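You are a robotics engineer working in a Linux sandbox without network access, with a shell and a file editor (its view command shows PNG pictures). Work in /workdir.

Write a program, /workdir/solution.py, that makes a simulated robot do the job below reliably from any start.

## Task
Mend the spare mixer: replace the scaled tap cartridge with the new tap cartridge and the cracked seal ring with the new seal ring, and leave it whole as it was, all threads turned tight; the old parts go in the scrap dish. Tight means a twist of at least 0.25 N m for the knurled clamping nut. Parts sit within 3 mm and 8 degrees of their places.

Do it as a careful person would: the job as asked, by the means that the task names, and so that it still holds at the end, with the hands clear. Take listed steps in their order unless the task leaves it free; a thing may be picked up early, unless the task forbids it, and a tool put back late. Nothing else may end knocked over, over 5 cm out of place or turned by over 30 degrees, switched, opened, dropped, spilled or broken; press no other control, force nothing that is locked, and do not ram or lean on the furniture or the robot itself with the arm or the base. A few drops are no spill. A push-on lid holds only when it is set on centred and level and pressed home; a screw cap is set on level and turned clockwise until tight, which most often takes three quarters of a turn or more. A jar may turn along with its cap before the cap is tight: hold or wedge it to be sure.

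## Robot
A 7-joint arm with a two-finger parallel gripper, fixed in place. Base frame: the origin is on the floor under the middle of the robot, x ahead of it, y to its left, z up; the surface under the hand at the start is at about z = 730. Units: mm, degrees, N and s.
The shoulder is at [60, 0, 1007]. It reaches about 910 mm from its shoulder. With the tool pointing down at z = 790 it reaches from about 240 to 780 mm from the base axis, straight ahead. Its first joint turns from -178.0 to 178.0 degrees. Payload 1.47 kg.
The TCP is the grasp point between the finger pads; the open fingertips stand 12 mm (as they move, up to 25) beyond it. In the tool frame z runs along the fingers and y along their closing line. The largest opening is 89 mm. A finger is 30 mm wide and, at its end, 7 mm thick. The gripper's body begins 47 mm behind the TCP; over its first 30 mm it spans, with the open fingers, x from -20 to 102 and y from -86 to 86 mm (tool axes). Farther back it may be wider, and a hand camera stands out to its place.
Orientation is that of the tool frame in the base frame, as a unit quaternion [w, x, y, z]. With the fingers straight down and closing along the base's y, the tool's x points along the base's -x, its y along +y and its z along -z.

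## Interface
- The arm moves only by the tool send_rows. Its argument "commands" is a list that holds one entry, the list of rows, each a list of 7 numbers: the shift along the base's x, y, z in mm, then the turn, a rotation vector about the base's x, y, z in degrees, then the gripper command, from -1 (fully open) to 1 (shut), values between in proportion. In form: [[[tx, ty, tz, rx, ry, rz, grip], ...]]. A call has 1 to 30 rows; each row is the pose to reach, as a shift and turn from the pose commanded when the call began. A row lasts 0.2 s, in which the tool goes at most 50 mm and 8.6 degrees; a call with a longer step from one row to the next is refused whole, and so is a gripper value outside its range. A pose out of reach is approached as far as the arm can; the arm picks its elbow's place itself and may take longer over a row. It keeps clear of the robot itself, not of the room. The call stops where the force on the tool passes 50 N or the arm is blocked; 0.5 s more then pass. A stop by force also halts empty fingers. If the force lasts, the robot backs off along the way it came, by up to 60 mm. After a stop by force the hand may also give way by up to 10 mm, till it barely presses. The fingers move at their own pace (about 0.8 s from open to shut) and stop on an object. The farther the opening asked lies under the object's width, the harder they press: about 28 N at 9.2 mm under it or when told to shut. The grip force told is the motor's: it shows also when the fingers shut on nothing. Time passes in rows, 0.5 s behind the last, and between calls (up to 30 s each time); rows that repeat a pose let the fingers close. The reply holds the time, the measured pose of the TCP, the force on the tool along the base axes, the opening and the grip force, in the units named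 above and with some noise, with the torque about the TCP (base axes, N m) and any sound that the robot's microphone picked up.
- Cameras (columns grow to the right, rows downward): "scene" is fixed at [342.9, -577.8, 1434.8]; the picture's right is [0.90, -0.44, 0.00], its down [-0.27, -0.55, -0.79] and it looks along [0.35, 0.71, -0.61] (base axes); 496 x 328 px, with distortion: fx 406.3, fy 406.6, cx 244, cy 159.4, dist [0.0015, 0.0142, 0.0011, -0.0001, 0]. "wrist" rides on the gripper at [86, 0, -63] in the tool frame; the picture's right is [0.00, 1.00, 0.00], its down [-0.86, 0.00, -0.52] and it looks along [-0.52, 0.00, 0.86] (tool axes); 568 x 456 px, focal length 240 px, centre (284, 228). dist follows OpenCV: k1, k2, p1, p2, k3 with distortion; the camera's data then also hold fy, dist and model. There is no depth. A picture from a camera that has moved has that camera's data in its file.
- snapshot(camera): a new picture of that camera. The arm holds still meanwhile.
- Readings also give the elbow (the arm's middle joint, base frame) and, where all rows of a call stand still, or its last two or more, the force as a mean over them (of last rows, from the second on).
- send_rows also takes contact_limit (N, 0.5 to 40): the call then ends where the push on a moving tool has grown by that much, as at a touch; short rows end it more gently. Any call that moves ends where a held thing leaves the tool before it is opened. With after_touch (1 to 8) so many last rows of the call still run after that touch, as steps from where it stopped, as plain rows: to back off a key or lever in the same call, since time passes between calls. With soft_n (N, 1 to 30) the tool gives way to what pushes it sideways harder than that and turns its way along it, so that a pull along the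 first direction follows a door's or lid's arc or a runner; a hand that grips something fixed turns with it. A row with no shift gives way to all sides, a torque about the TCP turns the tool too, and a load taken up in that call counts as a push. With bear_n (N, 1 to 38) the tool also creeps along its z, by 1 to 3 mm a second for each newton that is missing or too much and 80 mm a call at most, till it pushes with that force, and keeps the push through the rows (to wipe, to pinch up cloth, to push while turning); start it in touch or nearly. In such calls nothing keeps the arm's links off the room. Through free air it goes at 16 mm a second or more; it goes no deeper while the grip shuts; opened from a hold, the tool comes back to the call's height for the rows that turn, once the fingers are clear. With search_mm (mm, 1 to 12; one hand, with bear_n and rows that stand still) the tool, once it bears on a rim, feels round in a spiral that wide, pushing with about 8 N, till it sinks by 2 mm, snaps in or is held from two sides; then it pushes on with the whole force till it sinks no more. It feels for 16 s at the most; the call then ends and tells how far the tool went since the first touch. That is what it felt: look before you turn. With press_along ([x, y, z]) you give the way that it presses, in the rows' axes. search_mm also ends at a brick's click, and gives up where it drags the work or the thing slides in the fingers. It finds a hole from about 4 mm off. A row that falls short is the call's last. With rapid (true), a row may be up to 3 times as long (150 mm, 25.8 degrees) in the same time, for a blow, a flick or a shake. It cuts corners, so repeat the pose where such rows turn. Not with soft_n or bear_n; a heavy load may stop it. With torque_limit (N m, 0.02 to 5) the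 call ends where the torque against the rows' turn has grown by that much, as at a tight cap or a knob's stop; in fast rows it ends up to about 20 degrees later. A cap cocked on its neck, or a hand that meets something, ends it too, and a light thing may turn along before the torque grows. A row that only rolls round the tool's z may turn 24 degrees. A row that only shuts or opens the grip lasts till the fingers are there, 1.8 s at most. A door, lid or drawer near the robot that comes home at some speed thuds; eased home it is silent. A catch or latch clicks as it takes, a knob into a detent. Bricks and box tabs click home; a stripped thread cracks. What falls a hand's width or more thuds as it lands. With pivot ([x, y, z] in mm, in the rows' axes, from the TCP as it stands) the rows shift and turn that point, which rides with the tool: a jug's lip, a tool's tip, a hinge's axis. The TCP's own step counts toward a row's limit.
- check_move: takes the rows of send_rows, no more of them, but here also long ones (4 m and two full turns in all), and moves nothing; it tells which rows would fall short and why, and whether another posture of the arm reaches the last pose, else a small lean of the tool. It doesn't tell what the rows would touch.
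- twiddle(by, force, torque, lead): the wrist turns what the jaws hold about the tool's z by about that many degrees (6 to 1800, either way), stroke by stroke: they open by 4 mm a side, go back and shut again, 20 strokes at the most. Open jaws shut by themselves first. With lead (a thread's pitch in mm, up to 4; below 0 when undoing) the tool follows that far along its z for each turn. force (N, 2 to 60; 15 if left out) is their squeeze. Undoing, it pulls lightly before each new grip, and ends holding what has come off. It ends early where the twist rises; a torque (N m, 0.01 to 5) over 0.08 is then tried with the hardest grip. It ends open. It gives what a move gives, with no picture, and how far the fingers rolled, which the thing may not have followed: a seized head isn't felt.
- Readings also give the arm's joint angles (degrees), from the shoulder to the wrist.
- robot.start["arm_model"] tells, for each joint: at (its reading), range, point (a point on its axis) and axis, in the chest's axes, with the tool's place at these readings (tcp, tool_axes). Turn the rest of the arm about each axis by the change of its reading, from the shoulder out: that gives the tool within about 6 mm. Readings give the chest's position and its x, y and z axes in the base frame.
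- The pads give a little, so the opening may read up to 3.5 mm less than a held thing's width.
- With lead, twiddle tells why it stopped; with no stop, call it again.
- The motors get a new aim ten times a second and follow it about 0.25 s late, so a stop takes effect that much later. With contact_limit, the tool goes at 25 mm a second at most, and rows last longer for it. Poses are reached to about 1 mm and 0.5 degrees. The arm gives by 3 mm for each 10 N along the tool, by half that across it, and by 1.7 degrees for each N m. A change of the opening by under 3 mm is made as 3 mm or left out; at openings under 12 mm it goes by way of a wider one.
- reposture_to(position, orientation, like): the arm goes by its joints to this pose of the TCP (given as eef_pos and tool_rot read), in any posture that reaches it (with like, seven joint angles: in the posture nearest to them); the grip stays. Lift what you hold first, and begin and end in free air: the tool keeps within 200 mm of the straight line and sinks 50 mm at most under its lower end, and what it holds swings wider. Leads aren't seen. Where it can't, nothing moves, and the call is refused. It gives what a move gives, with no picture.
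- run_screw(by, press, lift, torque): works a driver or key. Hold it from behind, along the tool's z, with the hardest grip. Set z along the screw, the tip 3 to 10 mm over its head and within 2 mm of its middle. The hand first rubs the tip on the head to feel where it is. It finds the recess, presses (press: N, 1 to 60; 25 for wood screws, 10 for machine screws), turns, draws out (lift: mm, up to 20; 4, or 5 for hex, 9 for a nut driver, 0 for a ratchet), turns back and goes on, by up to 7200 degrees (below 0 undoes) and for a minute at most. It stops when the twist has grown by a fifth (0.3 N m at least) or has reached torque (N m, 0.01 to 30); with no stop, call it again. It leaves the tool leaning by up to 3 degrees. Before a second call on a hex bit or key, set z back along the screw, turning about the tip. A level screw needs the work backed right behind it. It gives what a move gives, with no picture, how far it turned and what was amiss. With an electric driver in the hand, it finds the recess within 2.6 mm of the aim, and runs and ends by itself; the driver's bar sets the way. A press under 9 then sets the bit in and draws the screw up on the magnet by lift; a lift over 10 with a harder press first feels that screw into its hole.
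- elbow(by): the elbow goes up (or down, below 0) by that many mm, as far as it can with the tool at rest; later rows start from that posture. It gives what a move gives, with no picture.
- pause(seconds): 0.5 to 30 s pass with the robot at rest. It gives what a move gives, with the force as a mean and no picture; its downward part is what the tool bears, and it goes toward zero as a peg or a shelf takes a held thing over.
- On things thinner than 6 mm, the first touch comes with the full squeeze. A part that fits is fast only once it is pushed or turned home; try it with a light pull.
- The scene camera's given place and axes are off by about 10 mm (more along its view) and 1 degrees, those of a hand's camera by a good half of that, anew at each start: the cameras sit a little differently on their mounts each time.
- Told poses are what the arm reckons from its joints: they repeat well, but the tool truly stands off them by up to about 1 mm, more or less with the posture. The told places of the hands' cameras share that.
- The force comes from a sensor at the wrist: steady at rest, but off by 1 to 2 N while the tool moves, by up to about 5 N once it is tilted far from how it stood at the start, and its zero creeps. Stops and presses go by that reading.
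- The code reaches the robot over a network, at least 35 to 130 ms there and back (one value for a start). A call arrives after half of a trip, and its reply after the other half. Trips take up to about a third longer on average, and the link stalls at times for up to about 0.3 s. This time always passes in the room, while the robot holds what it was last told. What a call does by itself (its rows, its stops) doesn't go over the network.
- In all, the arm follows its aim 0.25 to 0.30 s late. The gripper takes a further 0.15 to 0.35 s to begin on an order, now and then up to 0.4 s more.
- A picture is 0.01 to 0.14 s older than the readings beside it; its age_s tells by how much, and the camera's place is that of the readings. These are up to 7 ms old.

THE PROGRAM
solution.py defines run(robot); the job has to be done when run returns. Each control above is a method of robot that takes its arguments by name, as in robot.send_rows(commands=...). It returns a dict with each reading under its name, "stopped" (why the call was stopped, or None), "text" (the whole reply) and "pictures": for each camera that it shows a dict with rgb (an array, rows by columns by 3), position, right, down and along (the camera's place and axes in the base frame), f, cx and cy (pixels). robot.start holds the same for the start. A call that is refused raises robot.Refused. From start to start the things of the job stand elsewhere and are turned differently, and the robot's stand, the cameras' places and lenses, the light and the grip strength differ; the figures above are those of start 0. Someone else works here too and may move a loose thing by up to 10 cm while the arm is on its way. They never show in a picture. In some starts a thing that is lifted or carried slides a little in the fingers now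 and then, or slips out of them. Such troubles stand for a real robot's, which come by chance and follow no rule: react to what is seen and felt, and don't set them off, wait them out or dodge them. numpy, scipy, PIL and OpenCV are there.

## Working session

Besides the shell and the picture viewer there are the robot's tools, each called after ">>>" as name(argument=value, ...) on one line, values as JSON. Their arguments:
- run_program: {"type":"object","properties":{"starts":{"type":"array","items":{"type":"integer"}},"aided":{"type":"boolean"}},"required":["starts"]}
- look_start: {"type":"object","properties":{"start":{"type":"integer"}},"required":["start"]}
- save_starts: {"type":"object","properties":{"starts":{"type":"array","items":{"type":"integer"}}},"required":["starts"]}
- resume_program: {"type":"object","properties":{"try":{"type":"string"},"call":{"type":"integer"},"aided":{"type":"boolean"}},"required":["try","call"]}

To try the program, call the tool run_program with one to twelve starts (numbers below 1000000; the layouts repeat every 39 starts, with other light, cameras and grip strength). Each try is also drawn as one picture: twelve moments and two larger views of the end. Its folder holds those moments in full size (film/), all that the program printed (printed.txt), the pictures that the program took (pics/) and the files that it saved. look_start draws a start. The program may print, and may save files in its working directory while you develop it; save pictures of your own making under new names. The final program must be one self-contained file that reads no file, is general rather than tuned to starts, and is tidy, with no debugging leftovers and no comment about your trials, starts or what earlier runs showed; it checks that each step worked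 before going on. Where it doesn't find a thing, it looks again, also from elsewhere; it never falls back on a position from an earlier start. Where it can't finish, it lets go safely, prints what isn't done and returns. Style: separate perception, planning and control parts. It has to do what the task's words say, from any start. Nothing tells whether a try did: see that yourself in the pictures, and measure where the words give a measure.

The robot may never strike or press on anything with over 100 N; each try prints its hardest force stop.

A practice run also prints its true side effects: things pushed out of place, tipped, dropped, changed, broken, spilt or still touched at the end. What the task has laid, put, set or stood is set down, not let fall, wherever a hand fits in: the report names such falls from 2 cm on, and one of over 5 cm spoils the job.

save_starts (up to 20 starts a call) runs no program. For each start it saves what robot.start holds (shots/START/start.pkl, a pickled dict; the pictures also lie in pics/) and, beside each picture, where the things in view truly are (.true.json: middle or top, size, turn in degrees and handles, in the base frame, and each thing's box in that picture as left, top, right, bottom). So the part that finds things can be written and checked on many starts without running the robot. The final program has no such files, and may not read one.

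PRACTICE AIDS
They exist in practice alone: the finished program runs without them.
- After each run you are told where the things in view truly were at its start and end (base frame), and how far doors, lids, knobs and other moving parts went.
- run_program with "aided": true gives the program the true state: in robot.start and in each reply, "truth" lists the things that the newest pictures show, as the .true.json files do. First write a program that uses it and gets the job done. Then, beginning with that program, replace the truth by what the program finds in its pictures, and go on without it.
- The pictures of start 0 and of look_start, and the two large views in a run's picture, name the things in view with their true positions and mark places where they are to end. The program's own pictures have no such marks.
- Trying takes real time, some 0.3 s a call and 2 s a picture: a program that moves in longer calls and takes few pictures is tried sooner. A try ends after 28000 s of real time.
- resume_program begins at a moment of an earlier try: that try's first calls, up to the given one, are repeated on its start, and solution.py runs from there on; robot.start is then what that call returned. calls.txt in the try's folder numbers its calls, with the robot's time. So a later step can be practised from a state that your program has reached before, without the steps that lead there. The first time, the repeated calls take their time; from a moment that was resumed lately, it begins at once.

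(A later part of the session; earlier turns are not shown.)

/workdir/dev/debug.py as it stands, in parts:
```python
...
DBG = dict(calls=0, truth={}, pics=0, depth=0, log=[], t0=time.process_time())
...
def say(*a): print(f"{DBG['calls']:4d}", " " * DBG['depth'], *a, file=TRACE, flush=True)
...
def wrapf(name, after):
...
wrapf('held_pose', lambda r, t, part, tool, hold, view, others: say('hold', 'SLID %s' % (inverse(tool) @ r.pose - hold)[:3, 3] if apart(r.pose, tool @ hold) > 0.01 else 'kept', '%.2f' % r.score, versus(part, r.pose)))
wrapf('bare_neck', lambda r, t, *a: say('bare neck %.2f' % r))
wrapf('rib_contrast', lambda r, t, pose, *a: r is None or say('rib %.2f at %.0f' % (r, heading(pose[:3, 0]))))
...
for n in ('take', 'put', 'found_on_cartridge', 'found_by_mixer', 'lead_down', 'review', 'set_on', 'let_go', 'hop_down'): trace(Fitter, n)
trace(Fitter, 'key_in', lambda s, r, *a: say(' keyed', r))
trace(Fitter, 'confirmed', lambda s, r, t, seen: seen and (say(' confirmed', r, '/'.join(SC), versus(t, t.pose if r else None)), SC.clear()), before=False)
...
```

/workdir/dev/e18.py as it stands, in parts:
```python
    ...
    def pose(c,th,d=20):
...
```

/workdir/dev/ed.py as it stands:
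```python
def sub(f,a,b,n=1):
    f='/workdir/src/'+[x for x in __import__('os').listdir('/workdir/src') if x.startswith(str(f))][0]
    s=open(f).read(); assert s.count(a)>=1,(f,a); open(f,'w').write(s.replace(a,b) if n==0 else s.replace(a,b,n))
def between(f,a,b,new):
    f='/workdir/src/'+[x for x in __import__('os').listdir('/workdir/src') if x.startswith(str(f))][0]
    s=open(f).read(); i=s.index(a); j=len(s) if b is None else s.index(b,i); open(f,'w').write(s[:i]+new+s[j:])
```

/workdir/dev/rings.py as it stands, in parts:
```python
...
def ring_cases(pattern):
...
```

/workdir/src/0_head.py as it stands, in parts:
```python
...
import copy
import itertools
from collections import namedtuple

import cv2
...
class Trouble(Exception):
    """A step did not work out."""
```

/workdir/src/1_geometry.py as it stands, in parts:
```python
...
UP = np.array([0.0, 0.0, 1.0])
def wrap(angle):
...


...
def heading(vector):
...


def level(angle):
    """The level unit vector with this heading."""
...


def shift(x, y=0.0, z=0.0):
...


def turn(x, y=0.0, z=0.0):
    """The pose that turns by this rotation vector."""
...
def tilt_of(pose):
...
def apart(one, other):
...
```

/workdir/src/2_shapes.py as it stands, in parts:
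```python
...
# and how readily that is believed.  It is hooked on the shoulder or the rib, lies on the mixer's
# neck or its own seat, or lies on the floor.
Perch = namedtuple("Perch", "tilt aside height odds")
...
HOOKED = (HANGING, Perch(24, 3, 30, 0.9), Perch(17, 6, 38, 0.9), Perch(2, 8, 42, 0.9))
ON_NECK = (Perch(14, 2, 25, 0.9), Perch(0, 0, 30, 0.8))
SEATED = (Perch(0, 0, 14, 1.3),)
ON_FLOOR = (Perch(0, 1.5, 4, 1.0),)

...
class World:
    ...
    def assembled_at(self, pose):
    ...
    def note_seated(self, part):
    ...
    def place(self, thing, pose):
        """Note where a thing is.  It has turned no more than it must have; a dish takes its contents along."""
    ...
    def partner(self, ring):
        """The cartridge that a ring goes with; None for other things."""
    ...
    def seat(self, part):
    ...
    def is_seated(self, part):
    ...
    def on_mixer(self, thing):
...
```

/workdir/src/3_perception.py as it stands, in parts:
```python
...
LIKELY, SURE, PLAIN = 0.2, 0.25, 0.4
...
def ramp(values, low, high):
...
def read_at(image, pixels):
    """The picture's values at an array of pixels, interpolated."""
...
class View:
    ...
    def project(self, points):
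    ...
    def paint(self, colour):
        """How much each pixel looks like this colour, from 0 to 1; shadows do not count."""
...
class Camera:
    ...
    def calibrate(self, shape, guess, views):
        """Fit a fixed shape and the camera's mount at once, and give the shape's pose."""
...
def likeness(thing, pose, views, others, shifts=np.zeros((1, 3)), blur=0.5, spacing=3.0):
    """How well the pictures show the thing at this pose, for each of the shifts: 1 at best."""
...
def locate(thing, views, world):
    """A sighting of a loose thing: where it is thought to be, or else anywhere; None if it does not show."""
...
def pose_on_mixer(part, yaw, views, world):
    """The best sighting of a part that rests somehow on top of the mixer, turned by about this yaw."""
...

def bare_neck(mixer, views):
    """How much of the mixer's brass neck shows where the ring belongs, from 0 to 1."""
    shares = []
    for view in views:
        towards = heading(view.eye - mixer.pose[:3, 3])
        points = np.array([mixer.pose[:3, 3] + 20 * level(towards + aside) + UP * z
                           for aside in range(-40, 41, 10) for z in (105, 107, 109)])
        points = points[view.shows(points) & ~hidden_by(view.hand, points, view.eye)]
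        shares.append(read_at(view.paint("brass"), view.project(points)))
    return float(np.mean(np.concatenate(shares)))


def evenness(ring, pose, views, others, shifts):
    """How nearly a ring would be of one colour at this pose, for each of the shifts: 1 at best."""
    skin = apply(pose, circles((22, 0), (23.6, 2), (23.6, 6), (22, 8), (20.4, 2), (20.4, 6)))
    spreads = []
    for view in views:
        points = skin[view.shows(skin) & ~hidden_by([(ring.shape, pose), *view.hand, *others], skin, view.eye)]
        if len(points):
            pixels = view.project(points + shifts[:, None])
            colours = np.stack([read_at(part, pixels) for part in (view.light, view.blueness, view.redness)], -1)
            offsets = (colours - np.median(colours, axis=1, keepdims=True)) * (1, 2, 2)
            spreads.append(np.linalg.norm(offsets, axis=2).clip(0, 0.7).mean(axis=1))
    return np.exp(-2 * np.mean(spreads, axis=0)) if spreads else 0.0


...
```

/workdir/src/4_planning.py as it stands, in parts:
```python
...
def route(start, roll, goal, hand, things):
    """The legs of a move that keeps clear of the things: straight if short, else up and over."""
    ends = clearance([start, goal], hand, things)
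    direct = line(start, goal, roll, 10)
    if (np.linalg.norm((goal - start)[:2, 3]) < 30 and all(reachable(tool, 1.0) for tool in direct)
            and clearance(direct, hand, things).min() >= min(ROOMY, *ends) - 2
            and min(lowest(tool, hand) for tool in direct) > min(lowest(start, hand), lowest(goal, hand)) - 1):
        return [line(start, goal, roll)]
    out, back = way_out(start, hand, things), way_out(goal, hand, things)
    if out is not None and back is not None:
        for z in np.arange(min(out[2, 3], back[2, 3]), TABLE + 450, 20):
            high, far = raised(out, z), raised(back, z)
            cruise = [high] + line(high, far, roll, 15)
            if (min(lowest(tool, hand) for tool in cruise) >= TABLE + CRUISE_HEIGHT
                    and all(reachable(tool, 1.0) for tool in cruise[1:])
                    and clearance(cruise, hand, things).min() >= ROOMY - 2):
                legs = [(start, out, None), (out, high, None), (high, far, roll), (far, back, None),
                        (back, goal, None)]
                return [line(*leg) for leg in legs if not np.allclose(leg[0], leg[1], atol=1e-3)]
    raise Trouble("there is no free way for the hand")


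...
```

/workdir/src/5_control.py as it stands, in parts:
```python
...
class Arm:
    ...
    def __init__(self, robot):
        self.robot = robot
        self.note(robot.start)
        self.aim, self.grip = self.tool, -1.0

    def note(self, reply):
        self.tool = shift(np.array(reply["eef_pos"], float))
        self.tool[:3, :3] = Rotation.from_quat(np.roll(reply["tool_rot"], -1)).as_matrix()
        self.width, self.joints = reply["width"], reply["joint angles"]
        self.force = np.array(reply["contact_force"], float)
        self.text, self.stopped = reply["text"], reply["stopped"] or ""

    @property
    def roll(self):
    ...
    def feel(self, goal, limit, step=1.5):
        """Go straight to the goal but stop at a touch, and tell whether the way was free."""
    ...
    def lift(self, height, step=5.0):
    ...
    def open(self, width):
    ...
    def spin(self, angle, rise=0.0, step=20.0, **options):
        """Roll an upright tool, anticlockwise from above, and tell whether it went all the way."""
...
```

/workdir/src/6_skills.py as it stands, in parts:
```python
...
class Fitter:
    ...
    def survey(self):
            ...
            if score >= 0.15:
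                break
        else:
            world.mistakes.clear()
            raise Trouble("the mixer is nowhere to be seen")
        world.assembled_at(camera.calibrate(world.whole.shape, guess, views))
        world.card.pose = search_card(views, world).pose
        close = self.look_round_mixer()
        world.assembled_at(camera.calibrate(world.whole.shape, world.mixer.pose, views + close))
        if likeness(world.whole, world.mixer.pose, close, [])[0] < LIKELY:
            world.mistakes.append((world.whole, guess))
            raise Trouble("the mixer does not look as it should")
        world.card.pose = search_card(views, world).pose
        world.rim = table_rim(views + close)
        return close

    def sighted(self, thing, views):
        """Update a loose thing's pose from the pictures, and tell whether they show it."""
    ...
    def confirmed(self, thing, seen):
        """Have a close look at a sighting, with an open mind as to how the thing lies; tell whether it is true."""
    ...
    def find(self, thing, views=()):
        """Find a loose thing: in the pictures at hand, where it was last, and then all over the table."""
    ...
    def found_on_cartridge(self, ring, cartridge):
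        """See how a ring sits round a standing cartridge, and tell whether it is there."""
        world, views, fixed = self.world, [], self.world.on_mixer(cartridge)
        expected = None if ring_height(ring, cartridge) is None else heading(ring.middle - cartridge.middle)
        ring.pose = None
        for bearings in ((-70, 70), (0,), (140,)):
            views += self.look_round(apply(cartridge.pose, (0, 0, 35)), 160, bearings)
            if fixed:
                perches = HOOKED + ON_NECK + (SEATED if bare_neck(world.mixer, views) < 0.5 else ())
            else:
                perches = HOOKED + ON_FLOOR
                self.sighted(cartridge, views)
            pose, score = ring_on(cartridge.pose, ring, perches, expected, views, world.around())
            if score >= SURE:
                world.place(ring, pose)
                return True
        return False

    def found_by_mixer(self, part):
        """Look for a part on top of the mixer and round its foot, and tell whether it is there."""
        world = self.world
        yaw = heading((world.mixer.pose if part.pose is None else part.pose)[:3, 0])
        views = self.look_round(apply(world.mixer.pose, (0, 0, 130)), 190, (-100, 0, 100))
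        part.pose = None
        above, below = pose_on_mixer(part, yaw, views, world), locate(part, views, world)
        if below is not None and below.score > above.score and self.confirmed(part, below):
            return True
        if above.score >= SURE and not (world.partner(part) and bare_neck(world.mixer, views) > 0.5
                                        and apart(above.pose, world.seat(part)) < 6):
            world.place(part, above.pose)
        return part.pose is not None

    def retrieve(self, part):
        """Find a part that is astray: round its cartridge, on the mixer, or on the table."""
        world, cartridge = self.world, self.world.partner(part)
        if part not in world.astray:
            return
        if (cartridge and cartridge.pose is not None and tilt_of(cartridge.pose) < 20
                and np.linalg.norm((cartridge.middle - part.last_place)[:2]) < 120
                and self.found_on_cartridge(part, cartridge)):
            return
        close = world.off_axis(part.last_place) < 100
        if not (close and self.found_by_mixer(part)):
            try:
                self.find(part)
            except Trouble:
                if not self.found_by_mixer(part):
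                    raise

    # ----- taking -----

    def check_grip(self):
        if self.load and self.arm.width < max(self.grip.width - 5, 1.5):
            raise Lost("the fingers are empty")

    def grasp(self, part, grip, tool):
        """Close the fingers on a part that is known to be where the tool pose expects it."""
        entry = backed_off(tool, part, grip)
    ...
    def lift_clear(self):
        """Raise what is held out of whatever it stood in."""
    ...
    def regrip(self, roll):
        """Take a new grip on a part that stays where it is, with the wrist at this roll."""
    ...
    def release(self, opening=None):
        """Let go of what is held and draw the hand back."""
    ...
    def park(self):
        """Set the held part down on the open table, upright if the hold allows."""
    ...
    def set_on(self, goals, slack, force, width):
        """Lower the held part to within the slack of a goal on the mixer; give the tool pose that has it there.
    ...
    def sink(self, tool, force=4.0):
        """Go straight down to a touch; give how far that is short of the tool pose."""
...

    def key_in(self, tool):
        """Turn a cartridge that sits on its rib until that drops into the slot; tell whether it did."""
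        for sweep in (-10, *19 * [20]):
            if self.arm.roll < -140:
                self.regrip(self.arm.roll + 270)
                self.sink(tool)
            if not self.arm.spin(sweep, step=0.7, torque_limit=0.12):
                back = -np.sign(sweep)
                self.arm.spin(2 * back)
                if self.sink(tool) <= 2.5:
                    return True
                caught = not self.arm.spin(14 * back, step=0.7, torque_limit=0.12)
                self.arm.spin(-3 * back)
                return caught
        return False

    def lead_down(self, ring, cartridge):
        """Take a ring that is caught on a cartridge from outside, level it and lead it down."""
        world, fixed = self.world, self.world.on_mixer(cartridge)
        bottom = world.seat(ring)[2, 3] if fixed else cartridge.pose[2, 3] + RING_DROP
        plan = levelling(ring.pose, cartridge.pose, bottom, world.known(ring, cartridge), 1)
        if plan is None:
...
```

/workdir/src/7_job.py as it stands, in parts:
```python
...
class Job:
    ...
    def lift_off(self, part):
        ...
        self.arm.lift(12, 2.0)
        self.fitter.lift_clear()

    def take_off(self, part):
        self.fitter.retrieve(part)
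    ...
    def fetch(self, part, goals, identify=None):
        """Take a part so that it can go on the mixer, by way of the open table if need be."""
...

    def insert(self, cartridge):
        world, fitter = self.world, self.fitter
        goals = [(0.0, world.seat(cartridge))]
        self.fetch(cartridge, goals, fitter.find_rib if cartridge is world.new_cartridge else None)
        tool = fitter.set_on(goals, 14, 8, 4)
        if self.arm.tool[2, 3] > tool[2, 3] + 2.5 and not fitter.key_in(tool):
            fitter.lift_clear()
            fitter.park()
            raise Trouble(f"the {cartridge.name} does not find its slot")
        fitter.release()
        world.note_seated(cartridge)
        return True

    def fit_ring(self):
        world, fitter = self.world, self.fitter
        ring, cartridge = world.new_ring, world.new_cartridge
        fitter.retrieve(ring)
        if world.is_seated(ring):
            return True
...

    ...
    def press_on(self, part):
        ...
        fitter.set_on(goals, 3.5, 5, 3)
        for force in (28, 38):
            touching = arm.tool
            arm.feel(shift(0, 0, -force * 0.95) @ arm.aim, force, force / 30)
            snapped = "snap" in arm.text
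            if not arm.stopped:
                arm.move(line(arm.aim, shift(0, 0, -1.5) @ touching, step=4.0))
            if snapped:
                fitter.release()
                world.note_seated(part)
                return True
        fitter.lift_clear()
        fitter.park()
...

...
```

```bash
cd /workdir && cat > /tmp/e7.py <<'EOF'
exec(open('/workdir/dev/ed.py').read())
between(3,'def bare_neck(','def evenness(','''def ring_is_seated(mixer, views):
    """Whether the top of the mixer's brass neck shows all round, and something else right under it."""
    bare, covered = [], []
    for view in views:
        towards = heading(view.eye - mixer.pose[:3, 3])
        upper, lower = (view.project(np.array([[mixer.pose[:3, 3] + 20 * level(towards + aside) + UP * z
                                                for z in heights] for aside in range(-45, 46, 15)]))
                        for heights in ((113.5, 115, 116.5), (104, 105.5, 107)))
        darker = ramp(read_at(view.light, upper).mean(axis=1) - read_at(view.light, lower).mean(axis=1), 0.25, 0.6)
        bare.append(read_at(view.paint("brass"), upper).mean())
        covered.append(np.maximum(darker, 1 - read_at(view.paint("brass"), lower).mean(axis=1)).mean())
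    return min(bare) > 0.8 and min(covered) > 0.6


''')
sub(2,'SEATED = (Perch(0, 0, 14, 1.3),)\n','')
sub(2,'''neck or its own seat, or lies''','''neck, or lies''')
between(6,'            if fixed:\n                perches','            pose, score = ring_on','''            if not fixed:
                self.sighted(cartridge, views)
            elif ring_is_seated(world.mixer, views):
                world.note_seated(ring)
                return True
            perches = HOOKED + (ON_NECK if fixed else ON_FLOOR)
''')
between(6,'        above, below = pose_on_mixer','    def retrieve','''        if world.partner(part) and ring_is_seated(world.mixer, views):
            world.note_seated(part)
            return True
        above, below = pose_on_mixer(part, yaw, views, world), locate(part, views, world)
        if below is not None and below.score > above.score and self.confirmed(part, below):
            return True
        if above.score >= SURE and not (world.partner(part) and apart(above.pose, world.seat(part)) < 4):
            world.place(part, above.pose)
        return part.pose is not None

''')
between(6,'        if (cartridge and cartridge.pose is not None and','    # ----- taking','''
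        def fell_on(thing, height):
            away = part.last_place - thing.pose[:3, 3]
            return away[2] > height and np.hypot(*away[:2]) < 100
        if (cartridge and cartridge.pose is not None and tilt_of(cartridge.pose) < 20
                and fell_on(cartridge, 0) and self.found_on_cartridge(part, cartridge)):
            return
        if not (fell_on(world.mixer, 90) and self.found_by_mixer(part)):
            try:
                self.find(part)
            except Trouble:
                if not self.found_by_mixer(part):
                    raise

''')
sub(6,'''        world.assembled_at(camera.calibrate(world.whole.shape, world.mixer.pose, views + close))
''','''        facing = max((world.mixer.pose @ turn(0, 0, yaw) for yaw in (0, 180)),
                     key=lambda pose: likeness(world.whole, pose, views + close, [], blur=1.2)[0])
        world.assembled_at(camera.calibrate(world.whole.shape, facing, views + close))
''')
between(6,'    def key_in','    def lead_down','''    def key_in(self, tool):
        """Press a cartridge that sits on its rib and turn it, until the rib drops into its slot."""
        arm, stops = self.arm, 0
        arm.lift(-5, 1.0)
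        for sweep in (-12, *18 * [21]):
            if arm.roll < -140:
                arm.lift(5)
                self.regrip(arm.roll + 270)
                arm.lift(-5, 1.0)
            pressed_at = arm.tool[2, 3]
            stops = 0 if arm.spin(sweep, step=0.7, torque_limit=0.2) else stops + 1
            if stops:
                arm.spin(-2.5 * np.sign(sweep))
            if stops == 2 or arm.tool[2, 3] < pressed_at - 1.5:
                break
            if stops:
                arm.lift(pressed_at - arm.tool[2, 3] - 3.5, 1.0)
        self.sink(tool)

''')
between(7,'    def insert(','    def fit_ring','''    def insert(self, cartridge):
        world, fitter = self.world, self.fitter
        fitter.retrieve(cartridge)
        if world.is_seated(cartridge):
            world.note_seated(cartridge)
            return True
        goals = [(0.0, world.seat(cartridge))]
        self.fetch(cartridge, goals, fitter.find_rib if cartridge is world.new_cartridge else None)
        tool = fitter.set_on(goals, 14, 8, 4)
        if self.arm.tool[2, 3] > tool[2, 3] + 2.5:
            fitter.key_in(tool)
        home = self.arm.tool[2, 3] <= tool[2, 3] + 2.5
        fitter.release()
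        if home:
            world.note_seated(cartridge)
        return home

''')
between(7,'        for force in (28, 38):','        fitter.lift_clear()\n        fitter.park()\n        raise Trouble(f"the {part.name} does not snap','''        for force in (28, 38):
            arm.sounds.clear()
            arm.feel(shift(0, 0, -force * 0.95) @ arm.aim, force, force / 30)
            arm.lift(0.8 * max(0.0, arm.force[2] - 8), 3.0)
            if arm.sounds[-1:] == ["snap"]:
                fitter.release()
                if arm.sounds[-1] != "snap":
                    raise Trouble(f"the {part.name} does not stay on")
                world.note_seated(part)
                return True
''')
sub(5,'''        self.robot = robot
''','''        self.robot, self.sounds = robot, []
''')
sub(5,'''reply["stopped"] or ""
''','''reply["stopped"] or ""
        self.sounds += re.findall(r"\\b(snap|pop)\\b", self.text)
''')
sub(0,'import itertools\n','import itertools\nimport re\n')
sub(4,'''                legs = [(start, out, None), (out, high, None), (high, far, roll), (far, back, None),
                        (back, goal, None)]''','''                legs = [(start, out), (out, high), (high, far, roll), (far, back, None, 14), (back, goal, None, 14)]''')
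s=open('/workdir/dev/debug.py').read()
s=s.replace("wrapf('bare_neck', lambda r, t, *a: say('bare neck %.2f' % r))","wrapf('ring_is_seated', lambda r, t, *a: say('ring seated', r, [(n[:3], np.array(x['centre']), x['tilt']) for n, x in DBG['truth'].items() if 'ring' in n and x['centre'][2] > 800]))")
s=s.replace("say(' keyed', r)","say(' keyed', (s.arm.tool - a[0])[:3, 3])")
open('/workdir/dev/debug.py','w').write(s)
EOF
python3 /tmp/e7.py; cat > dev/t19.py <<'EOF'
exec(open('/workdir/dev/lib.py').read()); exec(open('/workdir/dev/rings.py').read())
C=[c for c in ring_cases('03[57]*') if c[1].on_mixer(c[3]) and abs(wrap(heading(c[1].mixer.pose[:3,0])+110))<40]
print([(name[4:],tt,round(tc[2]-c.pose[2,3])) for name,w,ring,c,vs,tc,tt,td in C if ring_is_seated(w.mixer,vs)], len(C), sum(abs(c[5][2]-836)<2 for c in C))
EOF
python3 dev/t19.py; grep -h "heard" runs/037*/trace.txt | sed 's/.*heard/heard/' | sort | uniq -c; grep -h -A1 "heard: snap" runs/03[57]*/trace.txt | sed -E 's/ +/ /g' | cut -c1-150 | head -30
```

```text
[('start10:196', 0, 14), ('start10:215', 0, 14), ('start10:233', 0, 14), ('start10:252', 0, 14), ('start10:268', 0, 14), ('start10:286', 0, 14), ('start10:305', 0, 14)] 33 7
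     17 heard: pop
      5 heard: snap
      1 heard: snap | stopped in row 29: touch
 239 * send_rows {'contact_limit': 28} [667.8 58.3 851. ] F [-1.2 -0.9 19.2] w 53.5 j7 4 heard: snap
 242 press_on handle
--
 253 * send_rows {'contact_limit': 28} [665.1 59.7 895. ] F [-11.5 -0.8 25.4] w 43.2 j7 -68 heard: snap
 256 check_work
--
 53 * send_rows {} [621.6 6.3 862.9] F [ 9.1 3.9 -16.8] w 52.9 j7 6 heard: snap
 54 * send_rows {} [621.5 5.3 934.6] F [-0.5 0.2 -0.5] w 52.9 j7 5 heard: pop
--
 257 * send_rows {'contact_limit': 28} [664.9 108.3 861.8] F [-1.2 0. 3. ] w 52.8 j7 -6 heard: snap | stopped in row 21: touch
 259 press_on handle
--
 273 * send_rows {'contact_limit': 28} [664.9 108.6 895.8] F [-3. 1.2 1.6] w 43.2 j7 -65 heard: snap | stopped in row 29: touch
 275 check_work
--
 270 * send_rows {'contact_limit': 28} [668.3 158.8 852.4] F [-4.9 -0.9 20.2] w 53.5 j7 -3 heard: snap
 273 press_on handle
--
 294 * send_rows {'contact_limit': 28} [665. 158.7 894.6] F [-10.9 -2.3 24.4] w 43.8 j7 -58 heard: snap
 297 check_work
--
 376 * send_rows {'contact_limit': 28} [717.5 110.1 852.9] F [-4.6 -1.1 18.8] w 53.5 j7 -5 heard: snap
 379 press_on handle
--
 425 * send_rows {'contact_limit': 28} [715.8 110.9 895.1] F [-8.6 -0.4 22.1] w 43.1 j7 -46 heard: snap
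 428 check_dish
--
 291 * send_rows {'contact_limit': 28} [ 441.2 -502.1 854.9] F [-5.3 7. 24.7] w 53.5 j7 7 heard: snap
 294 press_on handle
--
```

```bash
cd /workdir && ls && wc -l src/* && cat dev/build.sh && cat src/0_head.py src/1_geometry.py src/2_shapes.py
```

```text
__pycache__
dev
pics
runs
shots
solution.py
src
start0
tmp
    20 src/0_head.py
   238 src/1_geometry.py
   326 src/2_shapes.py
   435 src/3_perception.py
   373 src/4_planning.py
   112 src/5_control.py
   412 src/6_skills.py
   305 src/7_job.py
  2221 total
#!/bin/sh
# build.sh [final | stress P SEED]
cd /workdir
cat src/[0-8]_*.py > solution.py
[ "$1" = final ] || cat dev/debug.py >> solution.py
[ "$1" = stress ] && echo "STRESS, SEED = $2, $3" >> solution.py
python3 -m py_compile solution.py
"""Mend a mixer tap: strip it, renew its cartridge and seal ring, and put it together again.

The parts of this file: geometry, the things, perception, planning, control, the skills that join
those three, and the job.  Units are mm, degrees, N and N m.  A pose is a 4 x 4 matrix in the
robot's base frame.
"""
import contextlib
import copy
import itertools
import re
from collections import namedtuple

import cv2
import numpy as np
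from scipy.spatial import ConvexHull
from scipy.spatial.transform import Rotation


class Trouble(Exception):
    """A step did not work out."""


# =====================================================================================
# Geometry
# =====================================================================================

UP = np.array([0.0, 0.0, 1.0])


def wrap(angle):
    return (angle + 180.0) % 360.0 - 180.0


def unit(vector):
    vector = np.asarray(vector, float)
    return vector / np.maximum(np.linalg.norm(vector, axis=-1, keepdims=True), 1e-9)


def heading(vector):
    return float(np.degrees(np.arctan2(vector[1], vector[0])))


def level(angle):
    """The level unit vector with this heading."""
    return np.array([np.cos(np.radians(angle)), np.sin(np.radians(angle)), 0.0])


def shift(x, y=0.0, z=0.0):
    pose = np.eye(4)
    pose[:3, 3] = x if np.ndim(x) else (x, y, z)
    return pose


def turn(x, y=0.0, z=0.0):
    """The pose that turns by this rotation vector."""
    pose = np.eye(4)
    pose[:3, :3] = cv2.Rodrigues(np.radians(np.array(x if np.ndim(x) else (x, y, z), float)))[0]
    return pose


def upright(x, y, z, yaw=0.0):
    return shift(x, y, z) @ turn(0, 0, yaw)


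def inverse(pose):
    result = np.eye(4)
    result[:3, :3] = pose[:3, :3].T
    result[:3, 3] = -pose[:3, :3].T @ pose[:3, 3]
    return result


def apply(pose, points):
    return np.asarray(points, float) @ pose[:3, :3].T + pose[:3, 3]


def turn_between(start, end):
    """The rotation vector, in base axes, that turns one pose into the other."""
    return Rotation.from_matrix(end[:3, :3] @ start[:3, :3].T).as_rotvec(degrees=True)


def turned_about(pose, point, vector):
    return shift(point) @ turn(vector) @ shift(-np.asarray(point)) @ pose


def tilt_of(pose):
    return float(np.degrees(np.arccos(np.clip(pose[2, 2], -1.0, 1.0))))


def apart(one, other):
    return float(np.linalg.norm(one[:3, 3] - other[:3, 3]))


def is_near(one, other, distance, angle):
    return apart(one, other) < distance and np.linalg.norm(turn_between(one, other)) < angle


class Lathe:
    """A solid of revolution about its z axis, from a closed outline of (radius, z) corners."""

    CELL = 0.25

    def __init__(self, outline, rims=(), flanks=(), bends=(), pose=None):
        """Rims list the corners that show as edges; flanks and bends the sides and rounded corners
        that do so where the sight grazes them."""
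        self.outline = np.array(outline, float)
        self.rims, self.flanks, self.bends = rims, flanks, bends
        self.pose = np.eye(4) if pose is None else pose
        self.radius = self.outline[:, 0].max()
        self.low, self.high = self.outline[:, 1].min(), self.outline[:, 1].max()
        both = np.vstack([self.outline, self.outline[::-1] * (-1, 1)]) - (0, self.low)
        cells = np.round(both / self.CELL).astype(np.int32) + 4
        solid = np.zeros((cells[:, 1].max() + 5, cells[:, 0].max() + 5), np.uint8)
        count = len(self.outline)
        cv2.fillPoly(solid, [cells[:count]], 1)
        cv2.fillPoly(solid, [cells[count:]], 1)
        self.solid = cv2.erode(solid, np.ones((5, 5), np.uint8)) > 0

    def edges(self, eye, step):
        points, tangents = [np.empty((0, 3))], [np.empty((0, 3))]
        for index in (*self.rims, *self.bends):
            radius, z = self.outline[index]
            angle = np.linspace(0, 2 * np.pi, max(12, int(2 * np.pi * radius / step)), False)
            if index in self.bends:
                outward = eye[0] * np.cos(angle) + eye[1] * np.sin(angle) - radius
                before, after = (rise * outward - widening * (eye[2] - z)
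                                 for widening, rise in np.diff(self.outline[index - 1:index + 2], axis=0))
                angle = angle[before * after < 0]
            cos, sin = np.cos(angle), np.sin(angle)
            points.append(np.c_[radius * cos, radius * sin, 0 * cos + z])
            tangents.append(np.c_[-sin, cos, 0 * cos])
        for index in self.flanks:
            (r0, z0), (r1, z1) = self.outline[index], self.outline[index + 1]
            grazing = (r0 + (r1 - r0) / (z1 - z0) * (eye[2] - z0)) / max(np.hypot(*eye[:2]), 1e-6)
            if abs(grazing) < 0.98:
                for side in (-1, 1):
                    out = level(heading(eye) + side * np.degrees(np.arccos(grazing)))
                    line = sample_line(out * r0 + UP * z0, out * r1 + UP * z1, step)
                    points.append(line[0])
                    tangents.append(line[1])
        return np.vstack(points), np.vstack(tangents)

    def hides(self, points, eye):
        reach = np.array([self.radius, self.radius])
        near, far = crossing(points, eye, np.r_[-reach, self.low], np.r_[reach, self.high])
        hidden = far > near
        share = near[hidden, None] + (far - near)[hidden, None] * np.linspace(0.01, 0.99, 36)
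        spots = points[hidden, None] + (eye - points[hidden])[:, None] * share[..., None]
        column = np.round(np.hypot(spots[..., 0], spots[..., 1]) / self.CELL).astype(int) + 4
        row = np.round((spots[..., 2] - self.low) / self.CELL).astype(int) + 4
        hidden[hidden] = self.solid[row, np.minimum(column, self.solid.shape[1] - 1)].any(axis=1)
        return hidden

    def distance(self, points):
        """The distance to the cylinder that holds the solid, below zero inside."""
        side = np.hypot(points[:, 0], points[:, 1]) - self.radius
        end = np.maximum(self.low - points[:, 2], points[:, 2] - self.high)
        return np.hypot(side.clip(0), end.clip(0)) + np.maximum(side, end).clip(None, 0)

    def skin(self, step):
        """Points all over the cylinder that holds the solid."""
        angle = np.linspace(0, 2 * np.pi, int(2 * np.pi * self.radius / step) + 4, False)
        return np.array([(self.radius * np.cos(a), self.radius * np.sin(a), z)
                         for z in spread_over(self.low, self.high, step) for a in angle])


class Block:
    """A box between two corners; of its edges, those of the named kinds show."""

    def __init__(self, low, high, shown=("top", "sides", "foot"), pose=None):
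        self.low, self.high = np.minimum(low, high) * 1.0, np.maximum(low, high) * 1.0
        self.shown = shown
        self.pose = np.eye(4) if pose is None else pose

    def edges(self, eye, step):
        (x0, y0, z0), (x1, y1, z1) = self.low, self.high
        corners = [(x0, y0), (x1, y0), (x1, y1), (x0, y1), (x0, y0)]
        lines = [(np.empty((0, 3)), np.empty((0, 3)))]
        for one, other in zip(corners, corners[1:]):
            ends = {"top": ((*one, z1), (*other, z1)), "foot": ((*one, z0), (*other, z0)),
                    "sides": ((*one, z0), (*one, z1))}
            lines += [sample_line(*ends[kind], step) for kind in self.shown]
        return np.vstack([line[0] for line in lines]), np.vstack([line[1] for line in lines])

    def hides(self, points, eye):
        near, far = crossing(points, eye, self.low + 0.3, self.high - 0.3)
        return far > near

    def distance(self, points):
        outside = np.maximum(self.low - points, points - self.high)
        return np.linalg.norm(outside.clip(0), axis=1) + outside.max(axis=1).clip(None, 0)

    def skin(self, step):
        axes = [spread_over(low, high, step) for low, high in zip(self.low, self.high)]
        points = np.stack(np.meshgrid(*axes), axis=-1).reshape(-1, 3)
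        return points[((points == self.low) | (points == self.high)).any(axis=1)]


def spread_over(low, high, step):
    return np.linspace(low, high, int(np.ceil((high - low) / step)) + 1)


def placed(shape, pose):
    solids = [copy.copy(solid) for solid in shape]
    for solid in solids:
        solid.pose = pose @ solid.pose
    return solids


def circles(*outline):
    """Points round the z axis at each radius and height."""
    return np.array([radius * level(angle) + UP * z for radius, z in outline for angle in range(0, 360, 20)])


def lattice(xs, ys, zs):
    return np.array(list(itertools.product(xs, ys, zs)), float)


def skin_of(shape, step):
    return np.vstack([apply(solid.pose, solid.skin(step)) for solid in shape])


def sample_line(start, end, step):
    """Evenly spread points of a line, and its direction at each."""
    start, end = np.array(start, float), np.array(end, float)
    count = int(round(np.linalg.norm(end - start) / step))
    share = (np.arange(count) + 0.5) / max(count, 1)
    return start + share[:, None] * (end - start), np.tile(unit(end - start), (count, 1))


def crossing(points, eye, low, high):
    """Where the sight lines from the points (0) to the eye (1) enter and leave a box."""
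    ray = eye - points
    ray = np.where(np.abs(ray) < 1e-9, 1e-9, ray)
    one, other = (low - points) / ray, (high - points) / ray
    return (np.maximum(np.minimum(one, other).max(axis=1), 0.0),
            np.minimum(np.maximum(one, other).min(axis=1), 1.0))


def hidden_by(things, points, eye):
    """Which points the eye can't see behind the things, each a shape with its pose."""
    hidden = np.zeros(len(points), bool)
    for shape, pose in things:
        for solid in shape:
            back = inverse(pose @ solid.pose)
            hidden[~hidden] = solid.hides(apply(back, points[~hidden]), apply(back, eye))
    return hidden


def visible_edges(shape, pose, eye, step, others=()):
    """Points on a shape's edges that the eye sees, and their directions, in the shape's frame."""
    points, tangents = [], []
    for solid in shape:
        spots, along = solid.edges(apply(inverse(pose @ solid.pose), eye), step)
        points.append(apply(solid.pose, spots))
        tangents.append(along @ solid.pose[:3, :3].T)
    points, tangents = np.vstack(points), np.vstack(tangents)
    seen = ~hidden_by([(shape, pose), *others], apply(pose, points), eye)
    return points[seen], tangents[seen]


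# =====================================================================================
# The things: a part's frame lies in the middle of its underside, x towards the spout
# =====================================================================================

TABLE = 730.0
DISH_FLOOR = 4.0
NECK_TOP = 118.0
SHOULDER = 38.0
THREAD_PITCH = 1.5
CARD_LEAN = 26.8
SHOULDER_AT = np.array([60.0, 0.0, 1007.0])


def rod(radius, length, pose, **edges):
    return Lathe([(0, 0), (radius, 0), (radius, length), (0, length)], pose=pose, **edges)


def mixer_shape():
    solids = [Block((-47.5, -40, 35), (47.5, 40, 38.6), ("top",)),
              rod(26.2, 7, shift(0, 0, 39), rims=(2,)),
              rod(22, 56, shift(0, 0, 46)),
              Lathe([(0, 102), (20, 102), (20, NECK_TOP), (18, NECK_TOP), (18, 103), (0, 103)], (3,)),
              rod(10.5, 146, shift(12, 0, 70.5) @ turn(0, 77, 0), flanks=(1,)),
              rod(13, 44, shift(167, 0, 69))]
    for side in (-1, 1):
        solids += [Block((44 * side, -40, 0), (47.5 * side, 40, 38.6), ("sides", "foot")),
                   Block((47.5 * side, -12.2, 0), (70 * side, 12.2, 1.8), ("top",))]
    return solids


def handle_shape():
    dots = [rod(2.7, 1, shift(4, side, 25), rims=(2,)) for side in (-6, 6)]
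    return [Lathe([(0, 0), (21.9, 0), (21.9, 19), (21, 24.6), (12, 25.5), (0, 25.5)], (1, 3), (1,)),
            Block((20, -7.8, 14), (100, 7.8, 20.3), ("top",)), *dots]


def dome_shape():
    return [Lathe([(24, 0), (26.6, 0), (26.6, 24), (25, 32), (21.5, 38), (15, 41), (13.4, 41),
                   (13.4, 38), (24, 28)], (0, 1, 6), (1, 2, 3), (2, 3, 4, 5))]


def nut_shape():
    return [Lathe([(20, 0), (23.4, 0), (23.3, 23), (12.6, 23), (12.6, 19), (20, 19)], (0, 1, 2, 3), (1,))]


def cartridge_shape():
    """Body, neck, square stem, and last the rib that keys it."""
    return [rod(17.3, SHOULDER, np.eye(4), rims=(1, 2), flanks=(1,)),
            rod(12, 12, shift(0, 0, SHOULDER), rims=(1, 2), flanks=(1,)),
            Block((-4.5, -4.5, 50), (4.5, 4.5, 68), ("top", "sides")),
            Block((-2.7, -19.3, 19), (2.7, -17, SHOULDER))]


def ring_shape():
    return [Lathe([(20.4, 0), (23.6, 0), (23.6, 8), (20.4, 8)], (0, 1, 2, 3), (1,))]


def dish_shape():
    solids = [Block((-80, -60, 0), (80, 60, DISH_FLOOR), ())]
    for side in (-1, 1):
        solids += [Block((-80, 57.5 * side, 0), (80, 60 * side, 27.5), ("top",)),
                   Block((77.5 * side, -60, 0), (80 * side, 60, 27.5), ("top",))]
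    return solids


def card_shape():
    """The instruction card: its frame lies in the middle of its lower edge, x towards its back."""
    lean = turn(0, CARD_LEAN, 0)
    return [Block((0, -210, 0), (0.7, 210, 297), pose=lean),
            Block((0, -201, 9), (0.7, 201, 288), pose=lean),
            Block((0.7, -205, 30), (60, 205, 290), (), lean)]


def fingertip(opening):
    """How far the fingertips stand beyond the TCP."""
    return float(np.interp(opening, (0, 20, 35, 45, 55, 70, 89), (24.2, 25.1, 24.4, 23.5, 21.9, 18.7, 12)))


def finger_shape(opening):
    half, tip = opening / 2, fingertip(opening)
    return [Block((-15, side * half, tip - near), (15, side * (half + thickness), tip - far))
            for side in (-1, 1) for thickness, near, far in ((7, 0, 11), (14, 11, tip + 47))]


def palm_shape(opening):
    """The hand behind its fingers: body, side plate, wrist, and the knuckles at this opening."""
    knuckle, depth = 53 + 0.4 * opening, -42 - 0.33 * opening
    return [Block((-25, -54, -47), (32, 54, -85)), Block((-37, -53, -85), (38, 53, -190)),
            Block((-58, -40, -85), (-33, 40, -123)), rod(42, 100, shift(0, 0, -290)),
            *(Block((-8, side * inner, depth + low), (8, side * outer, depth - 12))
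              for side in (-1, 1)
              for inner, outer, low in ((opening / 2, knuckle - 18, 28), (45, knuckle, 8)))]


def blind_shape(opening):
    """What hides the scene from the hand's camera, with some to spare round the knuckles."""
    depth = -42 - 0.33 * opening
    return finger_shape(opening) + [Block((-12, side * opening / 2, depth + 38), (12, side * 130, depth - 12))
                                    for side in (-1, 1)] + palm_shape(opening)[:1]


def camera_shape():
    return [Block((76, -16, -66), (112, 16, -103)), Block((38, -6, -90), (80, 6, -130))]


# How the fingers take a part: the opening in the hold and on the way in, the height over its
# underside of upright fingertips and of a slanting pinch, the hand's turns about its axis, the
# slants in which it can be fitted and those in which it can be moved at all, how far beside its
# axis the hand is, and how near the fingers come to the floor.
SLANTS = (30, -30, 45, -45)
ANY_SLANT = tuple(range(-165, 181, 15))
Grip = namedtuple("Grip", "width opening tips pinch spins fitting moving aside floor",
                  defaults=((0,), ANY_SLANT, 0.0, 2.0))
ALL_ROUND = tuple(range(0, 360, 15))


def within(span):
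    """The hand's turns that bring the closing line so near to the part's y axis."""
    return tuple(spin for spin in ALL_ROUND if abs(wrap(2 * spin)) <= 2 * span)


HANDLE_GRIP = Grip(44, 64, 3, 12, within(30))
DOME_GRIP = Grip(52.6, 72, 5.5, 16, ALL_ROUND)
NUT_GRIP = Grip(47, 64, 4.5, 12, ALL_ROUND)
BODY_GRIP = Grip(34.7, 54, 29, 24, tuple(spin + 90 for spin in within(45)))
STEM_GRIP = Grip(9.4, 26, 52, 59, (0, 90, 180, 270), (0,), (0, 15, -15, *SLANTS))
ROUND_GRIP = Grip(47.4, 62, 1.5, 4, ALL_ROUND)
# An empty ring gives way, so it is taken by its wall.  A whole finger would wedge in its bore:
# the hand slants and dips only a corner in.
WALL_GRIP = Grip(5.6, 22, 0, 3, ALL_ROUND, (18, -18), (18, -18, *SLANTS), 20.7, 0.5)


# How a ring can rest round a standing cartridge: its tilt, how far aside and how high its middle is,
# and how readily that is believed.  It is hooked on the shoulder or the rib, lies on the mixer's
# neck, or lies on the floor.
Perch = namedtuple("Perch", "tilt aside height odds")
HANGING = Perch(33, 4, 31.5, 1.0)
HOOKED = (HANGING, Perch(24, 3, 30, 0.9), Perch(17, 6, 38, 0.9), Perch(2, 8, 42, 0.9))
ON_NECK = (Perch(14, 2, 25, 0.9), Perch(0, 0, 30, 0.8))
ON_FLOOR = (Perch(0, 1.5, 4, 1.0),)


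def perched(cartridge, direction, perch=HANGING):
    """The pose of a ring that hangs down from a cartridge in this direction."""
    return (upright(*cartridge[:3, 3], direction) @ shift(perch.aside, 0, perch.height)
            @ turn(0, perch.tilt, 0) @ shift(0, 0, -4))


def ring_height(ring, cartridge):
    """How far up a standing cartridge the top of a ring's bore is; None if the ring is not round it."""
    if ring.pose is None or cartridge.pose is None or tilt_of(cartridge.pose) > 20:
        return None
    middle = apply(inverse(cartridge.pose), ring.middle)
    return middle[2] + 20.4 * np.sin(np.radians(tilt_of(ring.pose))) if np.hypot(*middle[:2]) < 15 else None


class Thing:
    """Something on the table, with the pose that it is believed to have (None if unknown)."""

    def __init__(self, name, shape, colour, face=(), grips=(), seat=None, period=360, tumbles=()):
        """The face is a set of points that show the colour, and the seat is its height in the mixer.

        Its outline repeats with the period as it turns.  The tumbles are the turns that lay it in
        the other ways in which it can rest.
        """
        self.name, self.shape, self.colour, self.face = name, shape, colour, face
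        self.grips, self.seat = grips, seat
        self.skin = skin_of(shape, 8)
        self.centre = (self.skin.min(axis=0) + self.skin.max(axis=0)) / 2
        self.radius = float(np.linalg.norm(self.skin - self.centre, axis=1).max())
        self.round = all(isinstance(solid, Lathe) for solid in shape)
        self.period = 1 if self.round else period
        self.standing, *self.tumbled = (self.laid(vector) for vector in ((0, 0, 0), *tumbles))
        self.pose = self.last_place = None

    def laid(self, vector):
        """Its pose over a point of the table when it is turned like this."""
        pose = turn(vector) @ shift(0, 0, -self.centre[2])
        return shift(0, 0, -apply(pose, self.skin)[:, 2].min()) @ pose

    def yaws(self, pose):
        """The turns about the vertical in which it looks different when it lies like this."""
        if 10 < tilt_of(pose) < 170:
            return range(-180, 180, 12)
        return range(-(self.period // 20) * 10, (self.period + 1) // 2, 10)

    @property
    def middle(self):
        return apply(self.pose, self.centre)

    @property
    def points(self):
        return apply(self.pose, self.skin)


def gaps(points, things, limit):
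    """Each point's distance to the nearest of the things, up to a limit."""
    gap = np.full(len(points), float(limit))
    for thing in things:
        near = np.flatnonzero(((points - thing.middle) ** 2).sum(axis=1) < (thing.radius + limit) ** 2)
        for solid in thing.shape if len(near) else ():
            local = apply(inverse(thing.pose @ solid.pose), points[near])
            gap[near] = np.minimum(gap[near], solid.distance(local))
    return gap


class World:
    """All that is known of the table and of what is on it."""

    def __init__(self):
        stand = lattice((-40, -32, 32, 40), (-32, -16, 0, 16, 32), (38.6,))
        paper = apply(turn(0, CARD_LEAN, 0), lattice((0,), range(-195, 196, 30), (15, 50, 90)))
        tray = lattice(range(-66, 67, 22), range(-45, 46, 18), (DISH_FLOOR,))
        rubber = circles((22, 0), (23.6, 4), (22, 8))
        on_side, on_head = (0, 90, 0), (0, 180, 0)
        keyed = dict(grips=[BODY_GRIP, STEM_GRIP], seat=92, period=90, tumbles=[(-90, 0, 0)])
        self.mixer = Thing("mixer", mixer_shape(), "blue", stand)
        self.card = Thing("card", card_shape(), "grey", paper)
        self.dish = Thing("scrap dish", dish_shape(), "red", tray, period=180)
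        self.handle = Thing("handle", handle_shape(), "grey", circles((10, 25.5), (18, 25)),
                            [HANDLE_GRIP], 146, tumbles=[on_head])
        self.dome = Thing("dome cover", dome_shape(), "grey", circles((16, 40.6), (20, 38.7)),
                          [DOME_GRIP], 104, tumbles=[on_side, on_head])
        self.nut = Thing("clamping nut", nut_shape(), "brass", circles((23.4, 12), (18, 23)),
                         [NUT_GRIP], 111, tumbles=[on_side, on_head])
        self.old_cartridge = Thing("scaled cartridge", cartridge_shape(), "plain", **keyed)
        self.new_cartridge = Thing("new cartridge", cartridge_shape(), "blue",
                                   circles((17.3, 30), (15, SHOULDER)), **keyed)
        self.old_ring = Thing("cracked ring", ring_shape(), "plain", (), [WALL_GRIP], 102)
        self.new_ring = Thing("new ring", ring_shape(), "dark", rubber, [WALL_GRIP], 102)
        self.things = list(vars(self).values())
        outer = [solid for part in (self.dome, self.handle)
                 for solid in placed(part.shape, shift(0, 0, part.seat))]
        self.whole = Thing("whole mixer", mixer_shape() + outer, "blue", stand)
        self.rim = None
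        self.astray = set()
        self.mistakes = []

    def assembled_at(self, pose):
        self.mixer.pose = pose
        for part in (self.handle, self.dome, self.nut, self.old_ring, self.old_cartridge):
            self.note_seated(part)

    def note_seated(self, part):
        part.pose = None
        self.place(part, self.seat(part))

    def place(self, thing, pose):
        """Note where a thing is.  It has turned no more than it must have; a dish takes its contents along."""
        if thing.pose is not None and max(tilt_of(pose), tilt_of(thing.pose)) < 45:
            turned = wrap(heading(pose[:3, 0]) - heading(thing.pose[:3, 0]))
            pose = pose @ turn(0, 0, -thing.period * round(turned / thing.period))
        if thing is self.dish and thing.pose is not None:
            for part in filter(self.in_dish, self.known(thing)):
                self.place(part, pose @ inverse(thing.pose) @ part.pose)
        thing.pose, thing.last_place = pose, apply(pose, thing.centre)
        self.astray.discard(thing)

    def doubt(self, part, pose):
        """Note that a part has to be looked for, which was last at this pose."""
        self.place(part, pose)
        self.astray.add(part)

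    def partner(self, ring):
        """The cartridge that a ring goes with; None for other things."""
        return {self.old_ring: self.old_cartridge, self.new_ring: self.new_cartridge}.get(ring)

    def known(self, *left_out):
        return [thing for thing in self.things if thing.pose is not None and thing not in left_out]

    def around(self, *left_out):
        """The shapes and poses of the other things."""
        return [(thing.shape, thing.pose) for thing in self.known(*left_out)]

    def seat(self, part):
        return self.mixer.pose @ shift(0, 0, part.seat)

    def is_seated(self, part):
        return part.pose is not None and apart(part.pose, self.seat(part)) < 4 and tilt_of(part.pose) < 8

    def off_axis(self, point):
        """The level distance from the mixer's axis."""
        return float(np.linalg.norm((point - self.mixer.pose[:3, 3])[:2]))

    def on_mixer(self, thing):
        if thing is self.mixer or thing.pose is None:
            return thing is self.mixer
        return self.off_axis(thing.pose[:3, 3]) < 40 and thing.pose[2, 3] > TABLE + 80

    def stack(self):
        """The mixer and the parts that are on it."""
        return [thing for thing in self.known() if self.on_mixer(thing)]

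    def loose(self):
        return [thing for thing in self.known(self.card) if not self.on_mixer(thing)]

    def in_dish(self, thing):
        return thing.pose is not None and self.within_dish(thing.middle) > 3 and thing.middle[2] < TABLE + 60

    def within_dish(self, points):
        """How far inside the dish's walls the points are, seen from above."""
        if self.dish.pose is None:
            return np.full(np.shape(points)[:-1], -np.inf)
        return ((77.5, 57.5) - np.abs(apply(inverse(self.dish.pose), points)[..., :2])).min(axis=-1)

    def within_table(self, points):
        """How far the points are inside that part of the table which is about within reach."""
        inside = -(points[..., :2] @ self.rim[:, :2].T + self.rim[:, 2]).max(axis=-1)
        return np.minimum(inside, 930 - np.linalg.norm((points - SHOULDER_AT)[..., :2], axis=-1))

    def floor_at(self, point):
        return TABLE + DISH_FLOOR * float(self.within_dish(point) > 0)

    def has_room(self, thing, pose):
        """Whether a thing can lie like this: on the table, not inside another, and not ruled out."""
        middle = apply(pose, thing.centre)
        if sum(other is thing and is_near(pose, false, 12, 15) for other, false in self.mistakes) > 1:
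            return False
        rings, cartridges = (self.old_ring, self.new_ring), (self.old_cartridge, self.new_cartridge)
        nested = rings if thing in cartridges else cartridges if thing in rings else ()
        others = [other for other in self.known(thing, *nested)
                  if not (thing is self.dish and self.in_dish(other))]
        return (self.within_table(middle) > (150 if thing is self.whole else 0)
                and gaps(apply(pose, thing.skin), others, 1).min() > -5 and gaps(middle[None], others, 1)[0] > -3)
```

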